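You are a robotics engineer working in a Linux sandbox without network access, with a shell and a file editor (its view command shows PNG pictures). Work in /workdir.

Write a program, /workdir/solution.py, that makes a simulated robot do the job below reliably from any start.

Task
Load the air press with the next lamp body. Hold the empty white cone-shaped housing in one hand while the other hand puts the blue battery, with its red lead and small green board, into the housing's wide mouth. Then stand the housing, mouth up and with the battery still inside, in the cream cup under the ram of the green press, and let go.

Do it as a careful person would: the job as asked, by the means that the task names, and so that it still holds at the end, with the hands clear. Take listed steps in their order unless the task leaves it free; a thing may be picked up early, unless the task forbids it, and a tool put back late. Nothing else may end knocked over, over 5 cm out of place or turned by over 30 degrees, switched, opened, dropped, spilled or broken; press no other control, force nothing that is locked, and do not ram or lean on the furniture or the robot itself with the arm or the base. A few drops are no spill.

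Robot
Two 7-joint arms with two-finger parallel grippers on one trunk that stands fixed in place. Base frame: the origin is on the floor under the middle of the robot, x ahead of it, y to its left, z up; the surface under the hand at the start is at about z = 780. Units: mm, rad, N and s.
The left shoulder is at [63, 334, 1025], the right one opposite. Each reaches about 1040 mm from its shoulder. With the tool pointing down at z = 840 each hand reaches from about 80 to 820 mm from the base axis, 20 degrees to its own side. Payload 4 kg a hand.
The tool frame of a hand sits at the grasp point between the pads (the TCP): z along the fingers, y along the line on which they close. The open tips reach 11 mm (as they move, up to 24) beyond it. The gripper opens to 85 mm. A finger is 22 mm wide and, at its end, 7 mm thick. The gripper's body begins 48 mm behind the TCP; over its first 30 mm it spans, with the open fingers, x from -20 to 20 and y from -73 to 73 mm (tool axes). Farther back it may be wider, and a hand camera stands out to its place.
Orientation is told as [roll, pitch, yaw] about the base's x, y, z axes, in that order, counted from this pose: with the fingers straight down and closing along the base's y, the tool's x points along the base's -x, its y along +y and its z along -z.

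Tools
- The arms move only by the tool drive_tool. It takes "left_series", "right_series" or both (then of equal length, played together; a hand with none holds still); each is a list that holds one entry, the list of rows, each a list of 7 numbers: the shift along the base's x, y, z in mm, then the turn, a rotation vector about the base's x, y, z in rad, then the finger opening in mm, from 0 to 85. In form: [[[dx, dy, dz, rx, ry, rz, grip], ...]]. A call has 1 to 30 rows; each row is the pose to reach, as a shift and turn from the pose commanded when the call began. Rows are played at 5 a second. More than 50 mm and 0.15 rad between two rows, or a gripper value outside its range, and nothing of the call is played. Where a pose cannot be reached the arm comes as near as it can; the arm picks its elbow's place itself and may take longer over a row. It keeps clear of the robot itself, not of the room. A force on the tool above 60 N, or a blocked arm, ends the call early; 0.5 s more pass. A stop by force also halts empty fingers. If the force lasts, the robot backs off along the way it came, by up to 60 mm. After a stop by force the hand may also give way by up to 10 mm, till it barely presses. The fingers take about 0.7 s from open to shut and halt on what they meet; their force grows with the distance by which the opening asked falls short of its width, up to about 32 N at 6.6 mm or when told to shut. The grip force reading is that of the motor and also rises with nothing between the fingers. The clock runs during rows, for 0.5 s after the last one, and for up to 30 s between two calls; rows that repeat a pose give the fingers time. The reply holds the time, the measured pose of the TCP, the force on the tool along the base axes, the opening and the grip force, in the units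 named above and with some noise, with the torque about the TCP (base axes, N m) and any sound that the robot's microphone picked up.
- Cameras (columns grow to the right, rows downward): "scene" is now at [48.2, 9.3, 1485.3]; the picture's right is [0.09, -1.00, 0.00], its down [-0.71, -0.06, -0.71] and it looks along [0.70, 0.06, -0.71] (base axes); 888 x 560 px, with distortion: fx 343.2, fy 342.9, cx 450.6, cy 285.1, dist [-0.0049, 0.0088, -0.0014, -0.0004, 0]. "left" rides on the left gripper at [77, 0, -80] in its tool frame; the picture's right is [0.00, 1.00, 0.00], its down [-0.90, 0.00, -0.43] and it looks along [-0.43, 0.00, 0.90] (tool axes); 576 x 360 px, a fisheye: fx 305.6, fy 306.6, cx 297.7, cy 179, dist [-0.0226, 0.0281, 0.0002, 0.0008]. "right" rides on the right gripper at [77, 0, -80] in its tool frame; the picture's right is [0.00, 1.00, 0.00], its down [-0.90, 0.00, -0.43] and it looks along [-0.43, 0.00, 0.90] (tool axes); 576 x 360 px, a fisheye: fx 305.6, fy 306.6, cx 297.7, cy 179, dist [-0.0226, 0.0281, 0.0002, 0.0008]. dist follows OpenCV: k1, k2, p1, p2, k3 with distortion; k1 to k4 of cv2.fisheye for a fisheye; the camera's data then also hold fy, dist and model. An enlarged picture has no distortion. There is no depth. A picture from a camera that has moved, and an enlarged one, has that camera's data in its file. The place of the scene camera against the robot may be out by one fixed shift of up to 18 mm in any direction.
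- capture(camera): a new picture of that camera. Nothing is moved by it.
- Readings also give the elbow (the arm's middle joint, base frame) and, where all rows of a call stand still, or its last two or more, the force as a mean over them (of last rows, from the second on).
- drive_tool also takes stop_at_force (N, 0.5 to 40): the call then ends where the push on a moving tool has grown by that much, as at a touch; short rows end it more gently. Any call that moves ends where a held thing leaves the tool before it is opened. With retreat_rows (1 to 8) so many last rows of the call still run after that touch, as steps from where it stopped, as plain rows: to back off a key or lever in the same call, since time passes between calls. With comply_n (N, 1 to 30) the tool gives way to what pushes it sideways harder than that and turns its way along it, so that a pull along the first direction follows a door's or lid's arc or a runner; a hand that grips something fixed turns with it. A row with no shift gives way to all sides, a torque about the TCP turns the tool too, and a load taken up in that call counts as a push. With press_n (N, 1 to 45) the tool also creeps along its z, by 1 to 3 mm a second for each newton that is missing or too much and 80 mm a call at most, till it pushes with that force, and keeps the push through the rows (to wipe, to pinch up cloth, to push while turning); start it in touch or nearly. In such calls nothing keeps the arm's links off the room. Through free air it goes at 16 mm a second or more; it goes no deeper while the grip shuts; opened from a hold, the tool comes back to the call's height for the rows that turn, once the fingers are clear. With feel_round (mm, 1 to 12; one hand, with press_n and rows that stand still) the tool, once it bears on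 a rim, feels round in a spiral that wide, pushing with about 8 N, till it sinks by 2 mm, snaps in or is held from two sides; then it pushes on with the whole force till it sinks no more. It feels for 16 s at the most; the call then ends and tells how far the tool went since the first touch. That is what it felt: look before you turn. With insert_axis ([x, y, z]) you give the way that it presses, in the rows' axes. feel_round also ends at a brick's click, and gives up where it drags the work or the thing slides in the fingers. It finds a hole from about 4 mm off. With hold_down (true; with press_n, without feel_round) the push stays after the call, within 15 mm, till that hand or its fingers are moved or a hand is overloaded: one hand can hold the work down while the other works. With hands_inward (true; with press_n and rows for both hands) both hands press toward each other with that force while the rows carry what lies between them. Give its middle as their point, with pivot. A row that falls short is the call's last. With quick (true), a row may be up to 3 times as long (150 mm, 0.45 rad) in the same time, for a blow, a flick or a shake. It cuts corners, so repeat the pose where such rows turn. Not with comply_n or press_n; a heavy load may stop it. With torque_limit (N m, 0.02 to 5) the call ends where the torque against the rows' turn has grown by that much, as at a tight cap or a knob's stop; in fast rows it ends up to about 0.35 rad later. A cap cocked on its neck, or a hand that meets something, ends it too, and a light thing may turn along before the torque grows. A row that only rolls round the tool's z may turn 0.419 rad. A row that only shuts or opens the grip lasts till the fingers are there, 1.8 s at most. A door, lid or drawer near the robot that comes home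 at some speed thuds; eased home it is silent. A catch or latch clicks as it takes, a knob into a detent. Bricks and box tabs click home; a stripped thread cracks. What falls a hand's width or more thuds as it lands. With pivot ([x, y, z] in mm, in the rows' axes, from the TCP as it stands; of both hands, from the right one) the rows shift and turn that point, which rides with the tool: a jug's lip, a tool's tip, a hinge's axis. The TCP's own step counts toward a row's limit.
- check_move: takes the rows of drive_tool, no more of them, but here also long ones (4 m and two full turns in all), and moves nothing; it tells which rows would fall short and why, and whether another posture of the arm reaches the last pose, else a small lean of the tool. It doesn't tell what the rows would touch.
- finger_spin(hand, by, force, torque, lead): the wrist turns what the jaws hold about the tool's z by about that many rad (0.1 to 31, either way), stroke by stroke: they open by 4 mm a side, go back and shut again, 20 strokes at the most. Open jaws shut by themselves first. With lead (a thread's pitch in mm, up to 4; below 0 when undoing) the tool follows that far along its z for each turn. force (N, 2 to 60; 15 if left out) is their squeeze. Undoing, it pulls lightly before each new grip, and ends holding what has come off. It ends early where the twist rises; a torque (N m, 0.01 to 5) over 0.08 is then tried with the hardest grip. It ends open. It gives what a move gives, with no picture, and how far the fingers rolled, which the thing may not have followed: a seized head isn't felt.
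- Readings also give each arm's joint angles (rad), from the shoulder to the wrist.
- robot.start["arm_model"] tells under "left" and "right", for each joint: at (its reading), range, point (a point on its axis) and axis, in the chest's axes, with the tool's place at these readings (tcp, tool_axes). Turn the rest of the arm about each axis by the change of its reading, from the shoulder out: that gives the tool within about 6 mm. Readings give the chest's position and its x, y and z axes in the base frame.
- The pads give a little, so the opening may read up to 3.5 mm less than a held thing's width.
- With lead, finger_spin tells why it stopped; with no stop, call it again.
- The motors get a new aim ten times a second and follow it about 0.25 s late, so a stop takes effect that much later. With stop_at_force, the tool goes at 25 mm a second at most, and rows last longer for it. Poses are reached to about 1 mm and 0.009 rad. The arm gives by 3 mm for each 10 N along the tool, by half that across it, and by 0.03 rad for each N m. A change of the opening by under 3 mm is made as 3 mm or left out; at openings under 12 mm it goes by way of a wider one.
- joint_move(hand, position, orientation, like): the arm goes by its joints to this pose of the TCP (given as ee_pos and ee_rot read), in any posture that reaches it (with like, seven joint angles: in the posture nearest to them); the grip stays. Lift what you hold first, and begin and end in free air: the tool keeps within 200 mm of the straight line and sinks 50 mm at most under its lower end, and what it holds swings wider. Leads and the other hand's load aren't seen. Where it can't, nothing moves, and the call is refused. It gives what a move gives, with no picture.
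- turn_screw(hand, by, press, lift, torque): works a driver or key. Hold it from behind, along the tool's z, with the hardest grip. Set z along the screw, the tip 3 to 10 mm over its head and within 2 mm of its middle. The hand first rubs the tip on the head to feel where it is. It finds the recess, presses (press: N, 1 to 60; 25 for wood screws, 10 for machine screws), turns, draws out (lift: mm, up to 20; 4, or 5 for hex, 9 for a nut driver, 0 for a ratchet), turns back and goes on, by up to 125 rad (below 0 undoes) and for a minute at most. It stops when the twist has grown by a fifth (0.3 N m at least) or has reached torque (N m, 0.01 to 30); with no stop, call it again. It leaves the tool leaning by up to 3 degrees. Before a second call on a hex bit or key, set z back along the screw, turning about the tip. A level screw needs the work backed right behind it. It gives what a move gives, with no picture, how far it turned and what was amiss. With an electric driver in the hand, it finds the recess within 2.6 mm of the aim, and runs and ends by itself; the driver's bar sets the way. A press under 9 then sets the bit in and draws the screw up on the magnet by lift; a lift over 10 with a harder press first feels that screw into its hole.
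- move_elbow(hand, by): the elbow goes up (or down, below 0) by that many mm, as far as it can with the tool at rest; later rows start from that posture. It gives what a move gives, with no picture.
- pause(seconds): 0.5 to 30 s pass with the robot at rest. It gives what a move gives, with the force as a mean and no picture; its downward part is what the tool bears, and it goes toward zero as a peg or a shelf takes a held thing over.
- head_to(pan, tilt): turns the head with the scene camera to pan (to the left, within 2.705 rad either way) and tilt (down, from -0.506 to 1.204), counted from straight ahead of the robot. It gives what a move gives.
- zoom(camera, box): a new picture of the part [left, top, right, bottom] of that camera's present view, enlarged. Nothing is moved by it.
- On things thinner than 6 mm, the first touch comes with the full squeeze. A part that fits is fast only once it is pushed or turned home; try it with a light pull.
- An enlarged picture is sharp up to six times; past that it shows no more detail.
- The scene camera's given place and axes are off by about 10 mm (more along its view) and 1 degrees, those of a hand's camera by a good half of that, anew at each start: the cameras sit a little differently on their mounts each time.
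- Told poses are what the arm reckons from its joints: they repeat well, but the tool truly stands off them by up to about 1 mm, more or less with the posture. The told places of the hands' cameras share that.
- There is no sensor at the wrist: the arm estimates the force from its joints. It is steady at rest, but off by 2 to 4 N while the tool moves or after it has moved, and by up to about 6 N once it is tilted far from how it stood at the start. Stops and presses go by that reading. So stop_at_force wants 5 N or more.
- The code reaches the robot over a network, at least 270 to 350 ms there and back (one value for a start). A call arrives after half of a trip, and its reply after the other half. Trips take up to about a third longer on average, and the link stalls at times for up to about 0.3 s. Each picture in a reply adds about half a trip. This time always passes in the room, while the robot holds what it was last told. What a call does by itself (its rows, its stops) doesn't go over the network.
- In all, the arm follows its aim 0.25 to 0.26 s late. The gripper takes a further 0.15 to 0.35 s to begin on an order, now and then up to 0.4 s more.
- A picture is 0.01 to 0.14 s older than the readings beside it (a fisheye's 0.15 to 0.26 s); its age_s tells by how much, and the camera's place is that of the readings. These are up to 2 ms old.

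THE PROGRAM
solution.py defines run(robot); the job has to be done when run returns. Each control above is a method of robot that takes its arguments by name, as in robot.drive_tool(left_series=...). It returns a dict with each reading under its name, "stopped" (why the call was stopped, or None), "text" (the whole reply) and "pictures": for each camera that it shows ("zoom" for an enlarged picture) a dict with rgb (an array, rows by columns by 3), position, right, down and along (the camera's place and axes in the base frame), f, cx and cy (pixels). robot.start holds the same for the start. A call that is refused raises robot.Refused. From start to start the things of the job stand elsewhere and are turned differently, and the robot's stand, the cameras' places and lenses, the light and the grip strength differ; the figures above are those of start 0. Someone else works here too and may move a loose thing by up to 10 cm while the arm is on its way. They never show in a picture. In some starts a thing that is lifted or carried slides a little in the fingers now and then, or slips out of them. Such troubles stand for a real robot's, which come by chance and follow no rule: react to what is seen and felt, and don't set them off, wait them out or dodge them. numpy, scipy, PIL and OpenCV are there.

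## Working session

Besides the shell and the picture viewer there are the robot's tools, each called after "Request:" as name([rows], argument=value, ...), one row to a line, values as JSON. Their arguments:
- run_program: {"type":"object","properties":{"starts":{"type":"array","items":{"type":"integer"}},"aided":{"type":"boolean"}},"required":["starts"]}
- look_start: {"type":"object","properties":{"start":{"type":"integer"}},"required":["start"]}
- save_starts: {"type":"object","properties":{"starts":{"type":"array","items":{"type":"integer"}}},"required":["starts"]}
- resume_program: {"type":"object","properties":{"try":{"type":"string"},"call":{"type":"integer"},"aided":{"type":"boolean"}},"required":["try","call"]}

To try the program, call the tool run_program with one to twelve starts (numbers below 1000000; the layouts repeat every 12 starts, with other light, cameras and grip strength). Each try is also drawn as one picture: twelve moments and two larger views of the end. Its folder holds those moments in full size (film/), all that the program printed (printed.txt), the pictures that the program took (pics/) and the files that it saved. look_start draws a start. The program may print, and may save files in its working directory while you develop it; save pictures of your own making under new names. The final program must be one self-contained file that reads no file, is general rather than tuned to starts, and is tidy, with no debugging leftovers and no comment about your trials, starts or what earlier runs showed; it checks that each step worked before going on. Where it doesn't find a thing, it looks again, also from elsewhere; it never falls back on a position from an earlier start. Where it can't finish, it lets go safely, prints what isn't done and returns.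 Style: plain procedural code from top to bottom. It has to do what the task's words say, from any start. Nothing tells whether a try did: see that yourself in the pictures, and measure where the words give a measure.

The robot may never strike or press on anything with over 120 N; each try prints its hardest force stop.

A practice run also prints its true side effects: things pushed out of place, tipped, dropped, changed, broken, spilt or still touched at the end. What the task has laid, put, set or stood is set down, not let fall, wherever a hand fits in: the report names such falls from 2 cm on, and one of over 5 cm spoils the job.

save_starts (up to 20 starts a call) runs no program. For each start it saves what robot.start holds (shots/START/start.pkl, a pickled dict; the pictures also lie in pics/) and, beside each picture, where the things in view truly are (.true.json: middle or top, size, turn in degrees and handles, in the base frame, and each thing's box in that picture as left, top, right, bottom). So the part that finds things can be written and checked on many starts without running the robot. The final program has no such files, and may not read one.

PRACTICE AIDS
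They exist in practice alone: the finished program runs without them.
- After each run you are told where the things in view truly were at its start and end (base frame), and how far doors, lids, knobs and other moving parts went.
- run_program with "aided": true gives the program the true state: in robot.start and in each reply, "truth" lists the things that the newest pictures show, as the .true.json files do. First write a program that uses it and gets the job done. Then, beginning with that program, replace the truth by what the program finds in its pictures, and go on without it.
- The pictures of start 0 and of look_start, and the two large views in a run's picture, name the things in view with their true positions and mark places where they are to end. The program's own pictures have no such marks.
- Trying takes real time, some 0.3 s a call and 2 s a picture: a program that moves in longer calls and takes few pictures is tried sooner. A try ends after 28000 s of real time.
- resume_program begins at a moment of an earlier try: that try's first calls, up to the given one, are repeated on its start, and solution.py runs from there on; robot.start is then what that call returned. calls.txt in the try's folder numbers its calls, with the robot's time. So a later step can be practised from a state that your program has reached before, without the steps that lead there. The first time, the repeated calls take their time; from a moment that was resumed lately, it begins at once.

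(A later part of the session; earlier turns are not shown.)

```bash
cd /workdir && sed -n 1,420p solution.py
```

```text
"""Put the battery into the lamp housing and stand the housing in the cup of the air press.

The right hand holds the housing from the side, the left hand takes the battery from above.
Things are found by laying their outlines over the pictures. Units are mm, rad and N.
A pose is a pair: for a thing its foot and its axis, for a hand its TCP and its axes as columns.
"""
import cv2
import numpy as np
from scipy.optimize import least_squares
from scipy.spatial.transform import Rotation

UP = np.array([0.0, 0.0, 1.0])
TABLE = 780.0
BENCH = ((250, 1000), (-650, 650))

# The robot.
TOOL_AT_ZERO = np.diag([-1.0, 1.0, -1.0])
SHOULDER = {"left": np.array([63, 334, 1025]), "right": np.array([63, -334, 1025])}
MIRROR = {"left": 1, "right": -1}        # the way that an arm's first and last joints count
SIDE_POSTURE = [-0.25, 1.1, -0.3, 2.1, 0.9, -1.2, 0.4]
UPPER_ARM, FOREARM, HAND = 420, 314, 310
SPAN = (285, 712)      # from the shoulder to the wrist
MOST_BEND = 1.9        # of the wrist
LEAST_X = {"left": 200, "right": 312}    # of the wrist
OPEN = 85

# Where and how the hands work.
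LIFT = 30
TRAVEL_HEIGHT = TABLE + 200
MEETING = np.array([450.0, 0.0, TABLE + 30])    # the housing's foot while it takes the battery
MEETING_HEADING = 1.45
ASIDE = np.array([450.0, -300.0, TABLE + 100])  # the same, out of the left hand's way
TURNING = np.array([620.0, 0.0, TRAVEL_HEIGHT])  # where the right hand tips between sideways and down
TURNING_HEADING = 0.55
PRESS_HEADING = 0.35
DIP = 0.17             # of the right hand's fingers below level
DIP_RANGE = (0.04, 0.3)    # beyond it the wrist nears the bench or the camera the ram
LEAN = 0.35            # of the left hand from upright

# The things. Profiles are radius and height; lying is the slope of the axis and the foot's height.
HOUSING = {
    "name": "housing", "hand": "right", "shade": "white", "height": 72.0, "patch": 72, "lying": (0.30, 11.8),
    "profile": np.array([(12.4, 0), (12.4, 9), (16.2, 14), (17.4, 24), (18.8, 30), (20.2, 36), (22.1, 42),
                         (24.3, 48), (27.0, 54), (29.9, 60), (32.6, 66), (33.6, 69), (33.5, 72)]),
    "support": 0.6, "lookout": (55, 0, -100), "ready": OPEN, "shut": 57, "held": (59, 70),
}
BATTERY = {
    "name": "battery", "hand": "left", "shade": "blue", "height": 65.0, "patch": 20, "lying": (0.0, 9.3),
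    "profile": np.array([(9.3, 0.2), (9.3, 64.8)]),
    "support": 0.45, "lookout": (0, 0, -120), "ready": 48, "shut": 0, "held": (12, 34),
}
RIM, RIM_GIVE = 33.4, 0.085    # the thin housing goes oval by that much for each N of the grip
# Points on the battery's red lead and white plug: toward the board, sideways, and up.
LEAD = np.array([(-7, 6, 72), (-2, 7, 73), (2.5, 6.5, 73), (7, 5, 73), (10, 4, 72)])
PLUG = np.array([(11, -2, 74), (11, 2, 74), (13, -2, 74), (13, 2, 74)])
CUP_BORE, CUP_RING, CUP_DEPTH, CUP_HEIGHT = 22.5, 29.5, 33.0, 124.0


class Stuck(Exception):
    """The job cannot be taken further."""


# ---------------------------------------------------------------- geometry

def unit(v):
    return v / (np.linalg.norm(v, axis=-1, keepdims=True) + 1e-12)


def level(heading):
    return np.array([np.cos(heading), np.sin(heading), 0.0])


def across(axis):
    u = unit(np.cross(axis, [0.3, 0.8, 0.52]))
    return u, np.cross(axis, u)


def grid(*ranges):
    """All combinations of steps, from pairs of half width and step."""
    steps = [np.arange(-half, half + 1e-6, step) for half, step in ranges]
    return np.stack(np.meshgrid(*steps), -1).reshape(-1, len(ranges))


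def turned(vector):
    return Rotation.from_rotvec(vector).as_matrix()


def righting(axis):
    """The least turn that stands this axis upright."""
    return turned(unit(np.cross(axis, UP)) * np.arccos(np.clip(axis[2], -1, 1)))


def alike(axes, others):
    return np.trace(axes.T @ others) > 2.8


def side_axes(axis, forward, dip=DIP):
    """Tool axes for a grip across a thing, with the camera toward its top."""
    x, z = np.cos(dip) * axis + np.sin(dip) * forward, np.cos(dip) * forward - np.sin(dip) * axis
    return np.column_stack([x, np.cross(z, x), z])


def end_axes(axis, side, lean=LEAN):
    """Tool axes for a grip over a thing's top, leaning to the side where the camera is."""
    x, z = np.cos(lean) * side - np.sin(lean) * axis, -np.cos(lean) * axis - np.sin(lean) * side
    return np.column_stack([x, np.cross(z, x), z])


# ---------------------------------------------------------------- outlines: points and outward normals

def oval(centre, axis, eye, radius, narrow=None, way=None, count=90):
    """A ring about the axis; it may have the smaller radius narrow along one way."""
    v = across(axis)[0] if way is None else unit(way - (way @ axis) * axis)
    u, v = radius * np.cross(v, axis), (narrow or radius) * v
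    angle = np.arange(count)[:, None] * 2 * np.pi / count
    radial = np.cos(angle) * u + np.sin(angle) * v
    normals = unit(np.cross(centre + radial - eye, np.cos(angle) * v - np.sin(angle) * u))
    return centre + radial, normals * np.sign(np.sum(normals * radial, 1, keepdims=True))


def silhouette(profile, foot, axis, eye):
    """The outer edge of a round body as seen from the eye."""
    h = np.linspace(profile[0, 1], profile[-1, 1], 40)
    r = np.interp(h, profile[:, 1], profile[:, 0])
    slope = np.gradient(r, h)
    eye_height = (eye - foot) @ axis
    toward = eye - foot - eye_height * axis
    cosine = (r + slope * (eye_height - h)) / (np.linalg.norm(toward) + 1e-6)
    ok = np.abs(cosine) < 1
    parts = [oval(foot + h[i] * axis, axis, eye, r[i], count=int(3 * r[i])) for i in (0, -1)]
    for side in (-1, 1):
        radial = (np.outer(cosine[ok], unit(toward))
                  + np.outer(side * np.sqrt(1 - cosine[ok] ** 2), np.cross(axis, unit(toward))))
        parts.append((foot + np.outer(h[ok], axis) + r[ok, None] * radial, unit(radial - np.outer(slope[ok], axis))))
    points, normals = (np.vstack(part) for part in zip(*parts))
    rays = points[:, None] - foot + np.arange(-80, 80, 1.0)[:, None] * unit(points - eye)[:, None]
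    along = rays @ axis
    off = np.linalg.norm(rays - along[..., None] * axis, axis=-1)
    clear = (off > np.interp(along, profile[:, 1], profile[:, 0], 0, 0) - 0.25).all(1)
    return points[clear], normals[clear]


def outline_of(thing):
    return lambda foot, axis, eye: silhouette(thing["profile"], foot, axis, eye)


def cup_outline(mouth, axis, eye):
    """Both edges of the bright ring on top of the cup."""
    inner, outer = oval(mouth, axis, eye, CUP_BORE), oval(mouth, axis, eye, CUP_RING, count=30)
    return np.vstack([inner[0], outer[0]]), np.vstack([-inner[1], outer[1]])


def pad_outline(tcp, axes, eye):
    """The edges of the open fingers that a hand's camera sees."""
    lines = [((10.7, 43.6, -25), (10.7, 43.6, 8), 12), ((10.7, 50, -25), (10.7, 50, 8), 12),
             ((10.7, 44.6, 9), (10.7, 49, 9), 8), ((10.7, 44.6, -26), (10.7, 49, -26), 5),
             ((7.7, 42.6, 9), (-5.7, 42.6, 9), 8), ((-10.7, 42.6, -21), (-10.7, 42.6, 4), 8)]
    points, tangents = [], []
    for mirror in ([1, 1, 1], [1, -1, 1]):
        for start, end, count in lines:
            points += list(tcp + (np.linspace(start, end, count) * mirror) @ axes.T)
            tangents += [axes @ (np.subtract(end, start) * mirror)] * count
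    return np.array(points), unit(np.cross(tangents, np.array(points) - eye))


# ---------------------------------------------------------------- pictures

def project(pic, points):
    d = np.asarray(points, float) - pic["position"]
    x, y, z = d @ pic["right"], d @ pic["down"], d @ pic["along"]
    k = pic.get("dist")
    if pic.get("model") == "fisheye":
        r = np.hypot(x, y) + 1e-9
        angle = np.arctan2(r, z)
        s = angle * np.polyval([k[3], k[2], k[1], k[0], 1], angle ** 2) / r
        x, y = x * s, y * s
    else:
        x, y = x / np.maximum(z, 1), y / np.maximum(z, 1)
        if k is not None:
            r2 = np.minimum(x * x + y * y, 4)
            s = np.polyval([k[4], k[1], k[0], 1], r2)
            x, y = (x * s + 2 * k[2] * x * y + k[3] * (r2 + 2 * x * x),
                    y * s + 2 * k[3] * x * y + k[2] * (r2 + 2 * y * y))
    return np.stack([pic["f"] * x + pic["cx"], pic.get("fy", pic["f"]) * y + pic["cy"]], -1)


def in_view(pic, uv):
    rows, columns = pic["rgb"].shape[:2]
    return (uv[..., 0] > 2) & (uv[..., 0] < columns - 3) & (uv[..., 1] > 2) & (uv[..., 1] < rows - 3)


def sample(image, uv):
    flat = uv.reshape(-1, 2)
    padded = np.vstack([flat, np.zeros((-len(flat) % 512, 2))]).astype(np.float32).reshape(-1, 512, 2)
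    values = cv2.remap(image, padded, None, cv2.INTER_LINEAR, borderMode=cv2.BORDER_REPLICATE)
    return values.reshape((-1,) + image.shape[2:])[:len(flat)].reshape(uv.shape[:-1] + image.shape[2:])


def shade(pic, kind, blur=0.8):
    """An image of positive values that is high where the picture has this kind of colour."""
    rgb = cv2.GaussianBlur(pic["rgb"].astype(np.float32), (0, 0), blur)
    r, g, b = rgb[..., 0], rgb[..., 1], rgb[..., 2]
    if kind == "white":
        return rgb.min(2) + 25
    if kind == "cream":
        return r + 25
    if kind == "blue":
        return np.clip(2 * (b - np.maximum(r, g)) / (b + 25), -0.1, 0.6) + 0.6
    if kind == "yellow":
        return np.clip((np.minimum(r, 1.4 * g) - 2 * b) / 120, 0, 1) + 0.3
    if kind == "red":
        return np.clip(2 * (r - g) / (r + 25), 0, 1)
    return rgb + 15


def patches(pic, kind, height, size):
    """Places on the bench where the picture holds a patch of this colour and size, strongest first."""
    x, y = np.meshgrid(*[np.arange(low, high, size / 8) for low, high in BENCH])
    points = np.stack([x, y, np.full_like(x, height)], -1)
    uv = project(pic, points)
    disc = cv2.getStructuringElement(cv2.MORPH_ELLIPSE, (5, 5))
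    plan = cv2.morphologyEx(np.log(sample(shade(pic, kind), uv)), cv2.MORPH_OPEN, disc)
    strength = cv2.GaussianBlur(plan, (0, 0), 2) - cv2.GaussianBlur(plan, (0, 0), 6)
    peaks = (strength == cv2.dilate(strength, np.ones((9, 9)))) & (strength > 0.08) & in_view(pic, uv)
    return list(points[peaks][np.argsort(-strength[peaks])])


def pixel_normals(pic, points, normals):
    """Where outline points lie in a picture, their normals there, and the pixels to a mm."""
    uv = project(pic, points)
    tangent = unit(project(pic, points + 0.1 * np.cross(normals, unit(points - pic["position"]))) - uv)
    normal = np.stack([tangent[..., 1], -tangent[..., 0]], -1)
    scale = 10 * np.sum(normal * (project(pic, points + 0.1 * normals) - uv), -1)
    return uv, normal * np.sign(scale)[..., None], np.abs(scale) + 1e-6


def contrast(image, uv, step):
    """The fall in value across an outline, and the mean value there."""
    inner, outer = sample(image, uv - step), sample(image, uv + step)
    if image.ndim == 2:
        return inner - outer, (inner + outer) / 2
    return np.linalg.norm(inner - outer, axis=-1), (inner + outer).mean(-1) / 2


def scan(view, outline, poses, shifts, slack):
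    """Try each pose at each shift; give the score, from 0 to 1, and the pose that suits the edges best."""
    pic, image = view
    best = (-1.0, *poses[0])
    for place, axis in poses:
        points, normals = outline(place, axis, pic["position"])
        _, normal, scale = pixel_normals(pic, points, normals)
        uv = project(pic, points + shifts[:, None])
        fall, value = contrast(image, uv, normal * max(1.2, slack * np.median(scale)))
        score = (np.clip(fall / value / 0.35, -0.3, 1) * in_view(pic, uv)).mean(1)
        if score.max() > best[0]:
            best = (float(score.max()), place + shifts[score.argmax()], axis)
    return best


def edges(view, points, normals, reach):
    """The edge within reach of each outline point that is in view, and whether there is one."""
    pic, image = view
    uv, normal, scale = pixel_normals(pic, points, normals)
    width = max(3.0, reach * np.median(scale))
    steps = np.arange(-width, width + 0.01, 0.25)
    fall, value = contrast(image, uv[:, None] + steps[:, None] * normal[:, None], normal[:, None])
    fall = fall / value.mean(1, keepdims=True)
    best = (np.minimum(fall, 0.15 + 0.3 * fall) * np.exp(-0.7 * (steps / width) ** 2)).argmax(1)
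    good = (fall[np.arange(len(best)), best] > 0.04) & (best > 0) & (best < len(steps) - 1)
    keep = in_view(pic, uv)
    return points[keep], (uv + steps[best, None] * normal)[keep], normal[keep], scale[keep], good[keep]


def fit(views, outline, place, axis, tilt=1e-4, reaches=(3, 2, 1.2, 0.8)):
    """Draw an outline onto the edges near it; give the pose and the share of the outline that they bear out."""
    first_place, first_axis, support = place, axis, 0.0
    for reach in reaches:
        found = [edges(view, *outline(place, axis, view[0]["position"]), reach) for view in views]
        scale, good = (np.concatenate([part[i] for part in found]) for i in (3, 4))
        if good.sum() < 20:
            return place, axis, 0.0
        spin = np.array(across(axis)) / 50

        def misses(x):
            turn = turned(x[3:] @ spin)
            return np.concatenate([
                np.sum((project(view[0], place + x[:3] + (points - place) @ turn.T) - uv) * normal, 1)
                for view, (points, uv, normal, _, _) in zip(views, found)]) / scale

        def cost(x):
            miss = misses(x)[good] * 4 / reach
            return np.r_[np.sign(miss) * np.sqrt(np.log1p(miss ** 2)), (place + x[:3] - first_place) / 30,
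                         (turned(x[3:] @ spin) @ axis - first_axis) / tilt]

        x = least_squares(cost, np.zeros(5), max_nfev=15).x
        support = float(np.mean(good & (np.abs(misses(x)) < np.maximum(0.6, 0.7 / scale))))
        place, axis = place + x[:3], turned(x[3:] @ spin) @ axis
    return place, axis, support


# ---------------------------------------------------------------- moving

def tool(rig, hand):
    turn = Rotation.from_euler("xyz", rig["now"][hand + "_ee_rot"]).as_matrix()
    return np.array(rig["now"][hand + "_ee_pos"], float), turn @ TOOL_AT_ZERO


def way_to(rig, hand, place, axes):
    tcp, now = tool(rig, hand)
    return place - tcp, Rotation.from_matrix(axes @ now.T).as_rotvec()


def arrived(rig, hand, place, axes):
    shift, turn = way_to(rig, hand, place, axes)
    return np.linalg.norm(shift) < 4 and np.linalg.norm(turn) < 0.05


def drive(rig, hand, rows, **options):
    reply = rig["robot"].drive_tool(**{hand + "_series": [rows]}, **options)
    rig["now"].update(reply)
    return reply["stopped"]


def move(rig, hand, place, axes=None, step=25, **options):
    """Go straight to a pose, by step mm a row at most. Tells whether the hand got there."""
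    axes = tool(rig, hand)[1] if axes is None else axes
    for _ in range(3):
        shift, turn = way_to(rig, hand, place, axes)
        count = int(max(1, np.ceil(np.linalg.norm(shift) / step), np.ceil(np.linalg.norm(turn) / 0.1)))
        rows = [[*(np.r_[shift, turn] * (i + 1) / count).tolist(), rig["grip"][hand]] for i in range(min(count, 30))]
        if drive(rig, hand, rows, **options):
            return False
        if count <= 30:
            break
    return arrived(rig, hand, place, axes)


def set_grip(rig, hand, width):
    rig["grip"][hand] = float(width)
    drive(rig, hand, [[0, 0, 0, 0, 0, 0, float(width)]] * 2)


def to_wrist(hand, place, axes):
    return place - HAND * axes[:, 2] - SHOULDER[hand]


def in_reach(hand, place, axes):
    line = to_wrist(hand, place, axes)
    span = np.linalg.norm(line)
    if not SPAN[0] < span < SPAN[1] or SHOULDER[hand][0] + line[0] < LEAST_X[hand]:
        return False
    forearm_off_line = np.arccos((FOREARM ** 2 + span ** 2 - UPPER_ARM ** 2) / (2 * FOREARM * span))
    return np.arccos(line @ axes[:, 2] / span) - forearm_off_line < MOST_BEND


def nearest_in_reach(hand, place, axes):
    """The place, drawn level toward the shoulder if the arm is too short for it."""
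    for _ in range(40):
        if np.linalg.norm(to_wrist(hand, place, axes)) > SPAN[1] - 15:
            place = place + 5 * unit((SHOULDER[hand] - place) * [1, 1, 0])
    return place


def sideways(hand, axes):
    return hand == "right" and axes[2, 2] > -0.85


def easy_posture(hand, place, axes):
    """Joint angles much like those that reach a pose with the elbow up and room to move."""
    if sideways(hand, axes):
        return SIDE_POSTURE
    x, y, _ = to_wrist(hand, place, axes)
    bearing = float(np.arctan2(y, x))
    roll = float((bearing - np.arctan2(axes[1, 0], axes[0, 0]) + np.pi) % (2 * np.pi) - np.pi)
    return [-MIRROR[hand] * bearing, 0.8, 0.0, 1.2, 0.0, 1.15, MIRROR[hand] * roll]


def glide(rig, hand, place, axes):
    """Go straight to a pose, rolling the hand the way round for which its last joint has room."""
    tcp, now = tool(rig, hand)
    roll = easy_posture(hand, place, axes)[6] - rig["now"][hand + "_joint angles"][6]
    if abs(roll) > 2:
        move(rig, hand, (tcp + place) / 2, now @ turned([0, 0, MIRROR[hand] * roll / 2]), step=35)
    return move(rig, hand, place, axes, step=35)


def swing(rig, hand, place, axes):
    """Go by the joints to a pose, into an easy posture. Tells whether the robot took that on."""
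    orientation = Rotation.from_matrix(axes @ TOOL_AT_ZERO).as_euler("xyz").tolist()
    try:
        rig["now"].update(rig["robot"].joint_move(hand=hand, position=place.tolist(), orientation=orientation,
                                                  like=easy_posture(hand, place, axes)))
    except rig["robot"].Refused:
        return False
    return True


def travel(rig, hand, place, axes):
    """Go to a pose over the top of what stands on the bench. Tells whether the hand got there."""
    tcp, now = tool(rig, hand)
    shift, turn = way_to(rig, hand, place, axes)
    if np.linalg.norm(shift[:2]) > 60 or np.linalg.norm(turn) > 0.3:
        if tcp[2] < TRAVEL_HEIGHT - 5:
            move(rig, hand, nearest_in_reach(hand, np.r_[tcp[:2], TRAVEL_HEIGHT], now))
        if sideways(hand, now) != sideways(hand, axes):
            for dip in (DIP, 1.4) if sideways(hand, now) else (1.4, DIP):
                glide(rig, hand, TURNING, side_axes(UP, level(TURNING_HEADING), dip))
        above = nearest_in_reach(hand, np.r_[place[:2], max(place[2], TRAVEL_HEIGHT)], axes)
        if not (glide(rig, hand, above, axes) or swing(rig, hand, above, axes)):
            return False
    return arrived(rig, hand, place, axes) and place[2] >= TRAVEL_HEIGHT or move(rig, hand, place, axes)


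def waiting_pose(hand, number=0):
    """One of the poses in which a hand is out of the way and overlooks the bench."""
    if hand == "right":
        place, heading, dip = [((465, -300, 220), 1.0, 0.5), ((450, -120, 260), 1.2, 0.7)][number]
        return TABLE * UP + place, side_axes(UP, level(heading), dip)
    return TABLE * UP + [(450, 300, 280), (520, 120, 300)][number], end_axes(UP, level(MEETING_HEADING))
```

```bash
cd /workdir && sed -n 420,935p solution.py
```

```text
def stand_by(rig, hand, number=0):
    travel(rig, hand, *waiting_pose(hand, number))


def holds(rig, thing):
    hand = thing["hand"]
    return rig["grip"][hand] == thing["shut"] and thing["held"][0] < rig["now"][hand + "_width"] < thing["held"][1]


# ---------------------------------------------------------------- looking

def measure_mount(rig, hand, pic):
    """Note how far a hand's camera sits off its told place, from where it sees its own open fingers."""
    tcp, axes = tool(rig, hand)
    view = (pic, shade(pic, "any"))

    def outline(place, _, eye):
        return pad_outline(place, axes, eye)

    shifts = grid((15, 1.5), (15, 1.5), (18, 2)) @ np.array([pic["right"], pic["down"], pic["along"]])
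    _, place, _ = scan(view, outline, [(tcp, UP)], shifts, 0.7)
    place, _, support = fit([view], outline, place, UP, reaches=(1.5, 1, 1))
    if support > 0.65:
        rig["mount"][hand].append((tcp - place) @ axes)


def corrected(rig, camera, pic):
    pic = dict(pic, **{key: np.array(pic[key], float) for key in ("position", "right", "down", "along")})
    if rig["mount"].get(camera):
        pic["position"] += tool(rig, camera)[1] @ np.median(rig["mount"][camera], 0)
    return pic


def picture(rig, camera):
    pic = rig["robot"].capture(camera=camera)["pictures"][camera]
    if camera != "scene" and rig["now"][camera + "_width"] > OPEN - 1:
        measure_mount(rig, camera, pic)
    return corrected(rig, camera, pic)


def close_up(rig, camera, pic, centre, radius):
    """An enlarged picture of what lies within a radius of a point."""
    rows, columns = pic["rgb"].shape[:2]
    half = np.clip(pic["f"] * radius / np.linalg.norm(centre - pic["position"]), 20, rows / 2 - 1)
    u, v = np.clip(project(pic, centre), half, [columns - half, rows - half])
    box = [int(u - half), int(v - half), int(u + half), int(v + half)]
    return corrected(rig, camera, rig["robot"].zoom(camera=camera, box=box)["pictures"]["zoom"])


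def at_height(pic, place, height):
    """The point at this height that the camera sees in line with a place."""
    eye = pic["position"]
    return eye + (place - eye) * (height - eye[2]) / (place[2] - eye[2])


def resting_poses(thing, middle, count):
    """The thing about this middle: standing, then lying in count directions."""
    slope, height = thing["lying"]
    poses = [(np.r_[middle[:2], TABLE], UP)]
    for heading in np.arange(count) * 2 * np.pi / count:
        axis = np.cos(slope) * level(heading) + np.sin(slope) * UP
        poses.append((np.r_[middle[:2] - axis[:2] * thing["height"] / 2, TABLE + height], axis))
    return poses


def match(pic, thing, middle):
    """The thing's pose on the bench near this middle, if the picture bears one out."""
    view, outline = (pic, shade(pic, thing["shade"])), outline_of(thing)
    standing, *lying = resting_poses(thing, middle, 24)
    distance = np.linalg.norm(middle - pic["position"])
    best = None
    # From afar the two look more alike, and standing is then the safer guess.
    for poses, swivel, bonus in (([standing], 1e-4, 0.05 + distance / 8000), (lying, 0.3, 0.0)):
        _, foot, axis = scan(view, outline, poses, grid((30, 3), (30, 3), (0, 1)), 2.5)
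        place, axis, support = fit([view], outline, foot, axis, [swivel, swivel, 1e-4], (5, 3, 2, 1.2))
        right_size = abs(place[2] - foot[2]) < 12 + 0.05 * distance
        if support > thing["support"] and right_size and (best is None or support + bonus > best[0]):
            best = (support + bonus, at_height(pic, place, foot[2]), axis)
    return best and best[1:]


def board_side(pic, foot):
    """The way that a standing battery's board faces."""
    red, white = shade(pic, "red", 3), np.log(shade(pic, "white", 3))
    frames = [np.array([level(angle), level(angle + np.pi / 2), UP]) for angle in np.arange(0, 2 * np.pi, 0.05)]
    scores = [sample(red, project(pic, foot + LEAD @ frame)).mean()
              + sample(white, project(pic, foot + PLUG @ frame)).mean() for frame in frames]
    return frames[np.argmax(scores)][0]


def lead_end_up(pic, foot, axis, likely):
    """A lying battery's pose, with the axis toward the red lead and the green board; in doubt, the likely way."""
    middle = foot + axis * BATTERY["height"] / 2
    along, off = np.meshgrid(np.arange(-48, 48.1, 0.5), np.arange(-24, 24.1, 0.5))
    points = middle + along[..., None] * axis + off[..., None] * unit(np.cross(axis, pic["position"] - middle))
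    r, g, b = sample(shade(pic, "any", 2), project(pic, points)).transpose(2, 0, 1)
    moment = 400 * (axis @ likely)
    for tint in (np.log(r / g), np.log(g / np.maximum(r, b))):
        marks = cv2.morphologyEx(np.maximum(tint, np.median(tint)), cv2.MORPH_TOPHAT, np.ones((31, 31)))
        moment += np.sum(np.clip(marks - 0.08, 0, 0.3) * along)
    return (foot, axis) if moment > 0 else (2 * middle - foot, -axis)


def sight(rig, camera, thing, before=None):
    """Look for a thing on the bench with one camera, near an earlier sighting if there is one.

    Gives its foot, its axis and the side of a standing battery's board, or None.
    """
    pic = picture(rig, camera)
    view = (pic, shade(pic, thing["shade"]))
    spots = patches(pic, thing["shade"], TABLE + 0.6 * thing["height"], thing["patch"])
    if before:
        near = before[0] + before[1] * thing["height"] / 2
        spots = [near] + [spot for spot in spots if np.linalg.norm((spot - near)[:2]) < 170]
    shifts = grid((44, 4), (44, 4), (0, 1))
    guesses = [scan(view, outline_of(thing), resting_poses(thing, spot, 12), shifts, 3) for spot in spots[:14]]
    for score, foot, axis in sorted(guesses, key=lambda guess: -guess[0])[:3]:
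        if score < 0.35:
            break
        middle = foot + axis * thing["height"] / 2
        zoomed = close_up(rig, camera, pic, middle, 65)
        pose = match(zoomed, thing, at_height(pic, middle, TABLE + thing["height"] / 2))
        if pose and thing is HOUSING:
            return *pose, None
        if pose and pose[1][2] > 0.7:
            return *pose, board_side(zoomed, pose[0])
        if pose:
            return *lead_end_up(zoomed, *pose, before[1] if before else UP), None
    return None


def find(rig, thing):
    """Look for a thing all over the bench, from one place after another."""
    for number, pan in enumerate((-0.1, 0.4, -0.6)):
        if number:
            stand_by(rig, thing["hand"], number % 2)
        rig["robot"].head_to(pan=pan, tilt=0.8)
        seen = sight(rig, "scene", thing) or sight(rig, thing["hand"], thing)
        if seen:
            return seen
    raise Stuck("the %s was not found" % thing["name"])


def cup_near(rig, camera, pic, place, radius):
    """The middle of the cup's mouth within a radius of a place, or None."""
    zoomed = close_up(rig, camera, pic, place, radius + 35)
    view = (zoomed, shade(zoomed, "cream"))
    shifts = grid((radius, 2.5), (radius, 2.5), (0, 1))
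    _, mouth, _ = scan(view, cup_outline, [(place, UP)], shifts, 2)
    mouth, _, support = fit([view], cup_outline, mouth, UP)
    right_size = abs(mouth[2] - place[2]) < 5 + 0.08 * np.linalg.norm(mouth - pic["position"])
    if support < 0.55 or not right_size:
        return None
    return mouth if camera != "scene" else at_height(zoomed, mouth, place[2])


def measure_cup(rig, mouth):
    """Look into the cup with the empty right hand, from afar and then from where it will hold the housing."""
    forward = level(PRESS_HEADING)
    axes = side_axes(UP, forward)
    lookout = mouth - 140 * forward + 80 * UP
    travel(rig, "right", lookout, axes)
    mouth = cup_near(rig, "right", picture(rig, "right"), mouth, 60)
    if mouth is not None:
        move(rig, "right", mouth - 45 * forward + 42 * UP, axes)
        mouth = cup_near(rig, "right", picture(rig, "right"), mouth, 15)
        move(rig, "right", lookout, axes)
    return mouth


def find_cup(rig):
    """The middle of the cup's mouth. The press is told by the yellow box of its button."""
    for number, pan in enumerate((-0.1, -0.5, -0.3)):
        stand_by(rig, "right", number % 2)
        rig["robot"].head_to(pan=pan, tilt=0.8)
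        pic = picture(rig, "scene")
        for box in patches(pic, "yellow", TABLE + CUP_HEIGHT, 30)[:3]:
            mouth = cup_near(rig, "scene", pic, box, 220)
            mouth = None if mouth is None else measure_cup(rig, mouth)
            if mouth is not None:
                return mouth
    raise Stuck("the cup of the press was not found")


def see_rim(rig, expected, axis=UP):
    """The housing's foot and axis, from its rim near an expected point, and whether the battery is in it."""
    axes = tool(rig, "right")[1]
    narrow = RIM - RIM_GIVE * rig["now"]["right_grasp_force"]

    def outline(centre, way, eye):
        return oval(centre, way, eye, RIM, narrow, axes[:, 1])

    pic = close_up(rig, "right", picture(rig, "right"), expected, 52)
    view = (pic, shade(pic, "white"))
    poses = [(expected, turned(tip * axes[:, 1]) @ axis) for tip in (0, -0.12, 0.12, -0.25, 0.25)]
    _, centre, axis = scan(view, outline, poses, grid((12, 1), (5, 1), (14, 1)) @ axes.T, 0.6)
    centre, axis, support = fit([view], outline, centre, axis, 0.1, (2, 1.5, 1, 0.7))
    if support < 0.7:
        return None
    inside = np.vstack([oval(centre, axis, pic["position"], radius, count=3 * radius)[0] for radius in range(3, 29, 2)])
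    colours = np.log(sample(shade(pic, "any", 2.5), project(pic, inside)))
    tints = colours - colours.mean(1, keepdims=True)
    coloured = np.mean(np.linalg.norm(tints - np.median(tints, 0), axis=1) > 0.17)
    return centre - HOUSING["height"] * axis, axis, coloured > 0.035


def carried(rig, thing):
    """Where a held thing is, if it lies in the hand as it was last seen."""
    tcp, axes = tool(rig, thing["hand"])
    foot, axis = rig["in hand"][thing["name"]]
    return tcp + axes @ foot, axes @ axis


def note_in_hand(rig, thing, foot, axis):
    tcp, axes = tool(rig, thing["hand"])
    rig["in hand"][thing["name"]] = ((foot - tcp) @ axes, axis @ axes)


def check_housing(rig):
    """Measure how the housing lies in the right hand, and whether it is loaded. Tells whether the grip will do."""
    for _ in range(2):
        if not holds(rig, HOUSING):
            return False
        foot, axis = carried(rig, HOUSING)
        seen = see_rim(rig, foot + HOUSING["height"] * axis, axis)
        if seen:
            note_in_hand(rig, HOUSING, *seen[:2])
            rig["loaded"] = seen[2]
            return (upright_at(rig, HOUSING, foot, 0)[1] @ rig["in hand"]["housing"][1])[2] > np.cos(0.09)
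    return False


def check_battery(rig):
    """Measure with both hands' cameras how the battery lies in the left hand. Tells whether it is there."""
    if not holds(rig, BATTERY):
        return False
    foot, axis = carried(rig, BATTERY)
    gripped = foot + 58 * axis
    tcp, axes = tool(rig, "left")
    pics = [close_up(rig, camera, picture(rig, camera), foot + 25 * axis, 60) for camera in ("left", "right")]
    views = [(pic, shade(pic, "blue")) for pic in pics]
    tips = [turned(tip * axes[:, 1]) for tip in np.arange(-0.4, 0.41, 0.1)]
    poses = [(tcp + tip @ (foot - tcp), tip @ axis) for tip in tips]
    _, foot, axis = scan(views[0], outline_of(BATTERY), poses, grid((12, 2), (4, 1), (14, 2)) @ axes.T, 1)
    foot, axis, support = fit(views, outline_of(BATTERY), foot, axis, 0.1, (6, 4, 2.5, 1.5, 1))
    if support > 0.35:
        note_in_hand(rig, BATTERY, foot, unit(gripped - foot))
    return support > 0.35


# ---------------------------------------------------------------- the steps

def grips(thing, foot, axis, board):
    """The ways to grip a thing, best first."""
    standing = axis[2] > 0.7
    if thing is HOUSING:
        forwards = [level(heading) for heading in np.arange(0.5, 1.9, 0.05)]
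        return [(foot + 63 * axis, side_axes(axis, forward))
                for forward in (forwards if standing else [unit(axis[2] * axis - UP)])]
    if not standing:
        leaning = [end_axes(axis, UP, lean) for lean in (0.9, 1.1, 1.3, 1.5, 1.8, 2.1)]
        return [(foot + 53 * axis + 17 * axes[:, 2] / axes[2, 2], axes) for axes in leaning]
    # The fingers go by the board's edges if they can, else over its face.
    sides = [(turned(turn * UP) @ side, 0) for side in sorted((board, -board), key=lambda side: -side[1])
             for turn in (0, 0.15, -0.15, 0.3, -0.3)]
    sides += [(np.cross(UP, side), 3) for side in (board, -board)]
    return [(foot + 70 * UP + 3 * side + offset * board, end_axes(UP, side, lean))
            for lean in (LEAN, 0.55, 0.75) for side, offset in sides]


def choose_grip(thing, seen, like=None):
    """The best grip within reach, if there is one with tool axes like the given ones."""
    hand, ways, within = thing["hand"], grips(thing, *seen), []
    for place, axes in ways:
        lookout = nearest_in_reach(hand, place + axes @ thing["lookout"], axes)
        if all(in_reach(hand, stage, axes) for stage in (place, place - 55 * axes[:, 2], lookout)):
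            within.append((place, axes))
    return ([way for way in within if like is not None and alike(way[1], like)] or within or ways)[0]


def approach(rig, thing, seen):
    """Bring the open fingers round a thing, looking again at each stage.

    Gives whether they are round it, and the newest sighting.
    """
    hand, axes = thing["hand"], None
    for stage, tolerance in (("lookout", 45), ("close", 12), ("round", 6)):
        place, axes = choose_grip(thing, seen, axes)
        if stage == "lookout":
            there = travel(rig, hand, nearest_in_reach(hand, place + axes @ thing["lookout"], axes), axes)
        elif stage == "close":
            there = move(rig, hand, place - 55 * axes[:, 2], axes)
        else:
            rig["grip"][hand] = float(thing["ready"])
            there = move(rig, hand, place, axes, step=10, stop_at_force=10)
        before, seen = seen, sight(rig, hand, thing, seen)
        if not (there and seen and np.linalg.norm(seen[0] - before[0]) < tolerance and seen[1] @ before[1] > 0.9
                and alike(choose_grip(thing, seen, axes)[1], axes)):
            if stage != "lookout":
                move(rig, hand, nearest_in_reach(hand, place - 55 * axes[:, 2], axes), axes)
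                move(rig, hand, nearest_in_reach(hand, place + axes @ thing["lookout"], axes), axes)
            return False, seen
    return True, seen


def take(rig, thing, seen=None):
    """Pick a thing off the bench and lift it a little."""
    hand = thing["hand"]
    for _ in range(7):
        if rig["grip"][hand] != OPEN:
            set_grip(rig, hand, OPEN)
        round_it, seen = approach(rig, thing, seen or find(rig, thing))
        if not round_it:
            continue
        set_grip(rig, hand, thing["shut"])
        note_in_hand(rig, thing, *seen[:2])
        rig["taken from"].setdefault(thing["name"], np.r_[seen[0][:2], TABLE])
        move(rig, hand, tool(rig, hand)[0] + LIFT * UP, step=10)
        if holds(rig, thing):
            return
        set_grip(rig, hand, OPEN)
        stand_by(rig, hand)
        seen = None
    raise Stuck("the %s could not be picked up" % thing["name"])


def take_battery(rig):
    """Pick up the battery. If it lies too far off to be gripped from its top end, first lay it nearer."""
    seen = find(rig, BATTERY)
    if seen[0][0] < 600 and seen[0][1] < 150:
        hold_out(rig, ASIDE)
    take(rig, BATTERY, seen)
    tcp, axes = tool(rig, "left")
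    if carried(rig, BATTERY)[1] @ axes[:, 2] > 0:
        nearer = tcp + 160 * unit((SHOULDER["left"] - tcp) * [1, 1, 0])
        move(rig, "left", nearer)
        move(rig, "left", nearer - LIFT * UP, step=3, stop_at_force=6)
        set_grip(rig, "left", BATTERY["ready"])
        stand_by(rig, "left")
        take(rig, BATTERY)


def put_back(rig, thing):
    """Stand a held thing where it was first taken from, or else nearer, and draw the hand away."""
    hand = thing["hand"]
    for nearer in (0, 80):
        foot = rig["taken from"][thing["name"]] - [nearer, 0, 0]
        place, axes = upright_at(rig, thing, foot, MEETING_HEADING, most_dip=0.9)
        if travel(rig, hand, place + 20 * UP, axes):
            move(rig, hand, place - 2 * UP, axes, step=2, stop_at_force=5)
        if carried(rig, thing)[0][2] < TABLE + 12:
            set_grip(rig, hand, thing["ready"])
            move(rig, hand, nearest_in_reach(hand, tool(rig, hand)[0] - 70 * axes[:, 2], axes), step=15)
            return


def upright_at(rig, thing, foot, heading, most_dip=DIP_RANGE[1]):
    """The hand's pose that has the held thing on this foot, as upright as may be, the jaws square to the heading."""
    held_foot, held_axis = rig["in hand"][thing["name"]]
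    axes = (side_axes if thing is HOUSING else end_axes)(UP, level(heading))
    axes = righting(axes @ held_axis) @ axes
    if thing is HOUSING:
        dip = np.arcsin(-axes[2, 2])
        axes = turned((dip - np.clip(dip, DIP_RANGE[0], most_dip)) * axes[:, 1]) @ axes
    return foot - axes @ held_foot, axes


def hold_out(rig, foot):
    """Hold the housing upright over the bench, with the hand to the right of it."""
    tcp, now = tool(rig, "right")
    low = sideways("right", now) and tcp[2] < TRAVEL_HEIGHT - 20
    return (move if low else travel)(rig, "right", *upright_at(rig, HOUSING, foot, MEETING_HEADING))


def room_below(rig):
    """How far the left hand may sink before the battery nears the housing's floor or a finger its wall."""
    tcp, axes = tool(rig, "left")
    floor = carried(rig, HOUSING)[0]
    half = rig["now"]["left_width"] / 2 + 10
    fingers = tcp + (grid((11, 11), (half, half), (30, 5)) - [0, 0, 7]) @ axes.T - floor
    wall = np.interp(np.linalg.norm(fingers[:, :2], axis=1) + 2.5, *HOUSING["profile"][:-1].T, right=74)
    return min((fingers[:, 2] - wall).min(), carried(rig, BATTERY)[0][2] - floor[2] - 10)


def line_up(rig, over):
    """Bring the held battery upright over the held housing's mouth. Tells whether both are then as they should be."""
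    if not (holds(rig, BATTERY) and check_housing(rig)):
        return False
    move(rig, "right", *upright_at(rig, HOUSING, MEETING, MEETING_HEADING))
    for _ in range(4):
        move(rig, "left", *upright_at(rig, BATTERY, over, MEETING_HEADING))
        if not (check_battery(rig) and holds(rig, HOUSING)):
            return False
        foot, axis = carried(rig, BATTERY)
        if np.linalg.norm(foot - over) < 4 and axis[2] > 0.997:
            return move(rig, "left", *upright_at(rig, BATTERY, over, MEETING_HEADING))
    return False


def load_battery(rig):
    """Lower the held battery into the held housing and let it go. Tells whether it is then inside."""
    hold_out(rig, MEETING)
    over = MEETING + (HOUSING["height"] + 15) * UP
    place, axes = upright_at(rig, BATTERY, over, MEETING_HEADING)
    if travel(rig, "left", place + 90 * level(MEETING_HEADING), axes) and line_up(rig, over):
        move(rig, "left", tool(rig, "left")[0] - room_below(rig) * UP, step=5, stop_at_force=6)
        if carried(rig, BATTERY)[0][2] < MEETING[2] + 32 and holds(rig, HOUSING) and holds(rig, BATTERY):
            set_grip(rig, "left", rig["now"]["left_width"] + 5)
        move(rig, "left", np.r_[tool(rig, "left")[0][:2], place[2]], step=12)
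    move(rig, "left", place + 150 * level(MEETING_HEADING) + 20 * UP)
    housing_held = check_housing(rig)
    if housing_held and holds(rig, BATTERY):
        put_back(rig, BATTERY)
    return housing_held and rig["loaded"]


def lower_into_cup(rig, mouth):
    """Lower the housing till it stands on the cup's floor. Where it meets the socket's edge, try beside that.

    Tells whether the housing is then deep in the cup.
    """
    seat = mouth - CUP_DEPTH * UP
    offsets = [np.zeros(3)] + [1.8 * level(PRESS_HEADING + angle) for angle in np.array([0, 3, 1, 4, 2, 5]) * np.pi / 3]
    for offset in offsets + offsets[:1]:
        move(rig, "right", *upright_at(rig, HOUSING, seat + offset + 18 * UP, PRESS_HEADING), step=5, stop_at_force=8)
        if not check_housing(rig):
            return False
        move(rig, "right", *upright_at(rig, HOUSING, seat + offset + 15 * UP, PRESS_HEADING), step=5, stop_at_force=8)
        move(rig, "right", *upright_at(rig, HOUSING, seat + offset - 1.5 * UP, PRESS_HEADING), step=1, stop_at_force=5)
        if carried(rig, HOUSING)[0][2] < seat[2] + 4:
            break
    return carried(rig, HOUSING)[0][2] < seat[2] + 12


def let_go_in_cup(rig, seat):
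    """Open the right hand, draw it back and look into the cup. Gives what see_rim gives."""
    set_grip(rig, "right", OPEN)
    for back in (70, 25):
        move(rig, "right", tool(rig, "right")[0] - back * level(PRESS_HEADING) + 15 * UP, step=15)
        seen = see_rim(rig, seat + (HOUSING["height"] + 3) * UP)
        if seen:
            return seen
    return None


def stand_in_cup(rig, mouth):
    """Stand the loaded housing in the cup and let go. Tells whether it then stands there with the battery."""
    forward, done = level(PRESS_HEADING), False
    over, seat = mouth + 14 * UP, mouth - CUP_DEPTH * UP
    place, axes = upright_at(rig, HOUSING, over - 130 * forward, PRESS_HEADING)
    move(rig, "right", np.r_[tool(rig, "right")[0][:2] + 0.3 * (place - tool(rig, "right")[0])[:2], place[2]])
    if holds(rig, HOUSING):
        move(rig, "right", place, axes)
    for _ in range(3):
        if holds(rig, HOUSING):
            move(rig, "right", *upright_at(rig, HOUSING, over - 50 * forward, PRESS_HEADING), step=15)
        if not (check_housing(rig) and rig["loaded"]):
            break
        move(rig, "right", *upright_at(rig, HOUSING, over, PRESS_HEADING), step=10)
        if lower_into_cup(rig, mouth) or not holds(rig, HOUSING):
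            seen = let_go_in_cup(rig, seat)
            done = bool(seen and seen[0][2] < seat[2] + 4 and seen[1][2] > 0.995 and seen[2])
            if done or not seen:
                break
            move(rig, "right", seen[0] + 63 * seen[1], side_axes(UP, forward), step=10, stop_at_force=10)
            set_grip(rig, "right", HOUSING["shut"])
            note_in_hand(rig, HOUSING, *seen[:2])
        move(rig, "right", np.r_[tool(rig, "right")[0][:2], place[2]], step=10)
    move(rig, "right", place, axes)
    return done


def do_job(rig):
    for hand in ("left", "right"):
        if not swing(rig, hand, *waiting_pose(hand)):
            stand_by(rig, hand)
    mouth = find_cup(rig)
    stand_by(rig, "right")
    for _ in range(8):
        if not holds(rig, HOUSING):
            stand_by(rig, "left")
            take(rig, HOUSING)
        hold_out(rig, MEETING)
        if not check_housing(rig):
            if holds(rig, HOUSING):
                put_back(rig, HOUSING)
            stand_by(rig, "right")
            continue
        if not rig["loaded"]:
            if not holds(rig, BATTERY):
                take_battery(rig)
            if not load_battery(rig):
                continue
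        stand_by(rig, "left")
        if stand_in_cup(rig, mouth):
            return
    raise Stuck("the steps kept failing their checks")


def run(robot):
    rig = {"robot": robot, "now": dict(robot.start), "grip": {"left": float(OPEN), "right": float(OPEN)},
           "mount": {"left": [], "right": []}, "in hand": {}, "taken from": {}, "loaded": False}
    try:
        do_job(rig)
        print("The housing stands in the cup of the press with the battery inside.")
    except (Stuck, robot.Refused) as trouble:
        undone = "standing the housing in the cup"
        if not rig["loaded"]:
            undone = "putting the battery into the housing, and " + undone
        print("Not done: %s. Reason: %s." % (undone, trouble))
        for thing in (BATTERY, HOUSING):
            if holds(rig, thing):
                put_back(rig, thing)
            stand_by(rig, thing["hand"])
```

View /workdir/runs/019_start51/film.png

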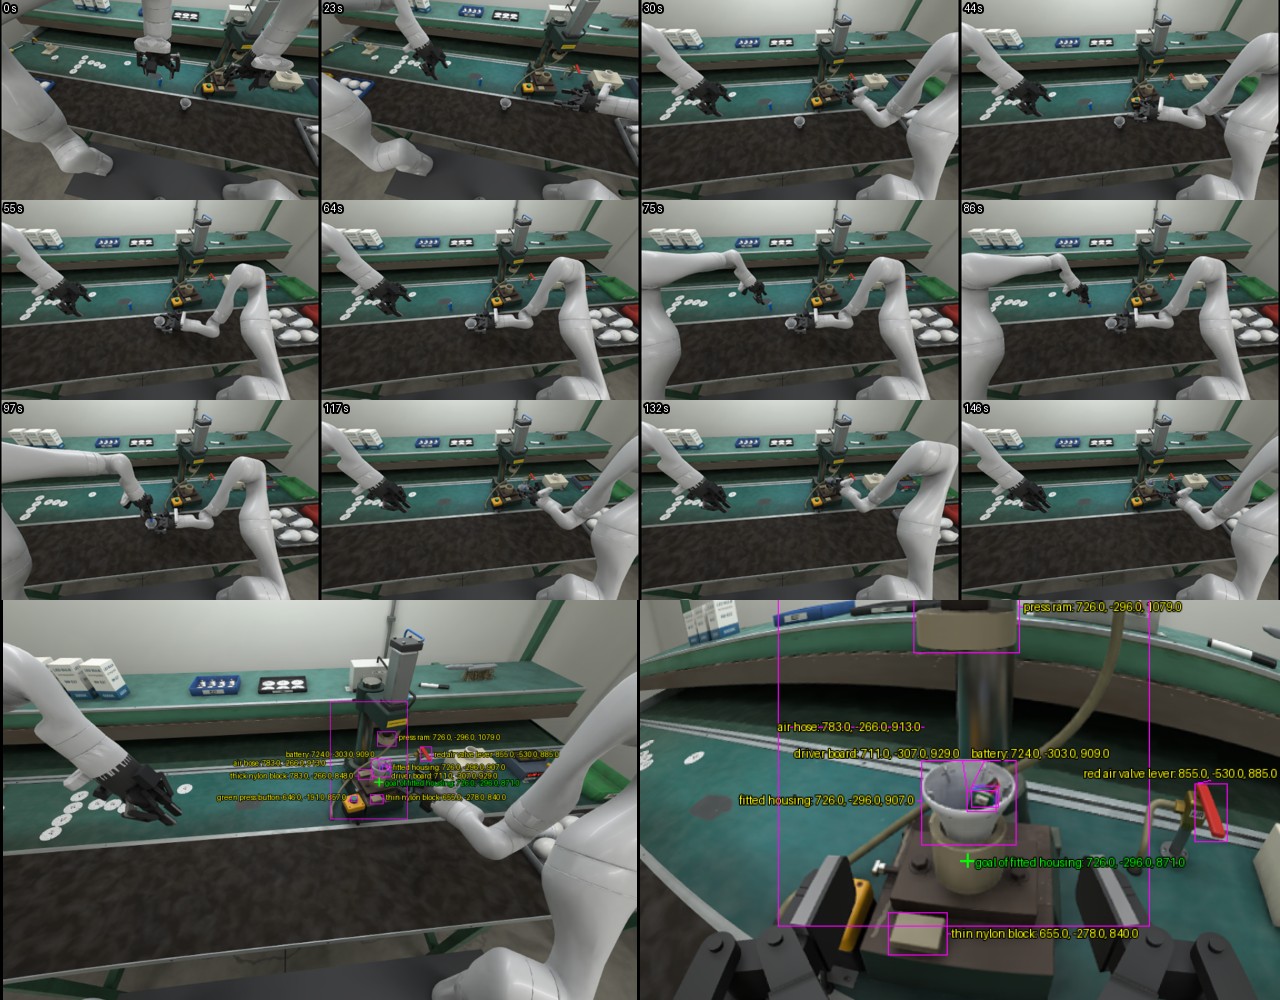

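```bash
cd /workdir && paste <(cut -c1-30 runs/019_start50/calls.txt) <(cut -c1-30 runs/019_start51/calls.txt) <(cut -c1-30 runs/019_start53/calls.txt) | column -t -s $'\t' | sed -n 45,90p; ls runs/019_start51 runs/019_start51/pics runs/019_start51/film
```

```text
runs/019_start51:
calls.txt
film
film.png
pics
printed.txt
solution.py

runs/019_start51/film:
00_0s.png
01_23s.png
02_30s.png
03_44s.png
04_55s.png
05_64s.png
06_75s.png
07_86s.png
08_97s.png
09_117s.png
10_132s.png
11_146s.png

runs/019_start51/pics:
000_left.json
000_left.png
000_right.json
000_right.png
000_scene.json
000_scene.png
006_scene.json
006_scene.png
007_zoom.json
007_zoom.png
009_right.json
009_right.png
010_zoom.json
010_zoom.png
013_right.json
013_right.png
014_zoom.json
014_zoom.png
019_scene.json
019_scene.png
020_zoom.json
020_zoom.png
024_right.json
024_right.png
025_zoom.json
025_zoom.png
027_right.json
027_right.png
029_zoom.json
029_zoom.png
031_right.json
031_right.png
033_zoom.json
033_zoom.png
038_right.json
038_right.png
039_zoom.json
039_zoom.png
041_scene.json
041_scene.png
042_zoom.json
042_zoom.png
046_left.json
046_left.png
047_zoom.json
047_zoom.png
050_left.json
050_left.png
051_zoom.json
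051_zoom.png
053_left.json
053_left.png
055_zoom.json
055_zoom.png
063_right.json
063_right.png
065_zoom.json
065_zoom.png
068_left.json
068_left.png
069_zoom.json
069_zoom.png
070_right.json
070_right.png
071_zoom.json
071_zoom.png
080_right.json
080_right.png
081_zoom.json
081_zoom.png
087_right.json
087_right.png
088_zoom.json
088_zoom.png
092_right.json
092_right.png
093_zoom.json
093_zoom.png
098_right.json
098_right.png
099_zoom.json
099_zoom.png
105_right.json
105_right.png
106_zoom.json
106_zoom.pngbash: column: command not found
```

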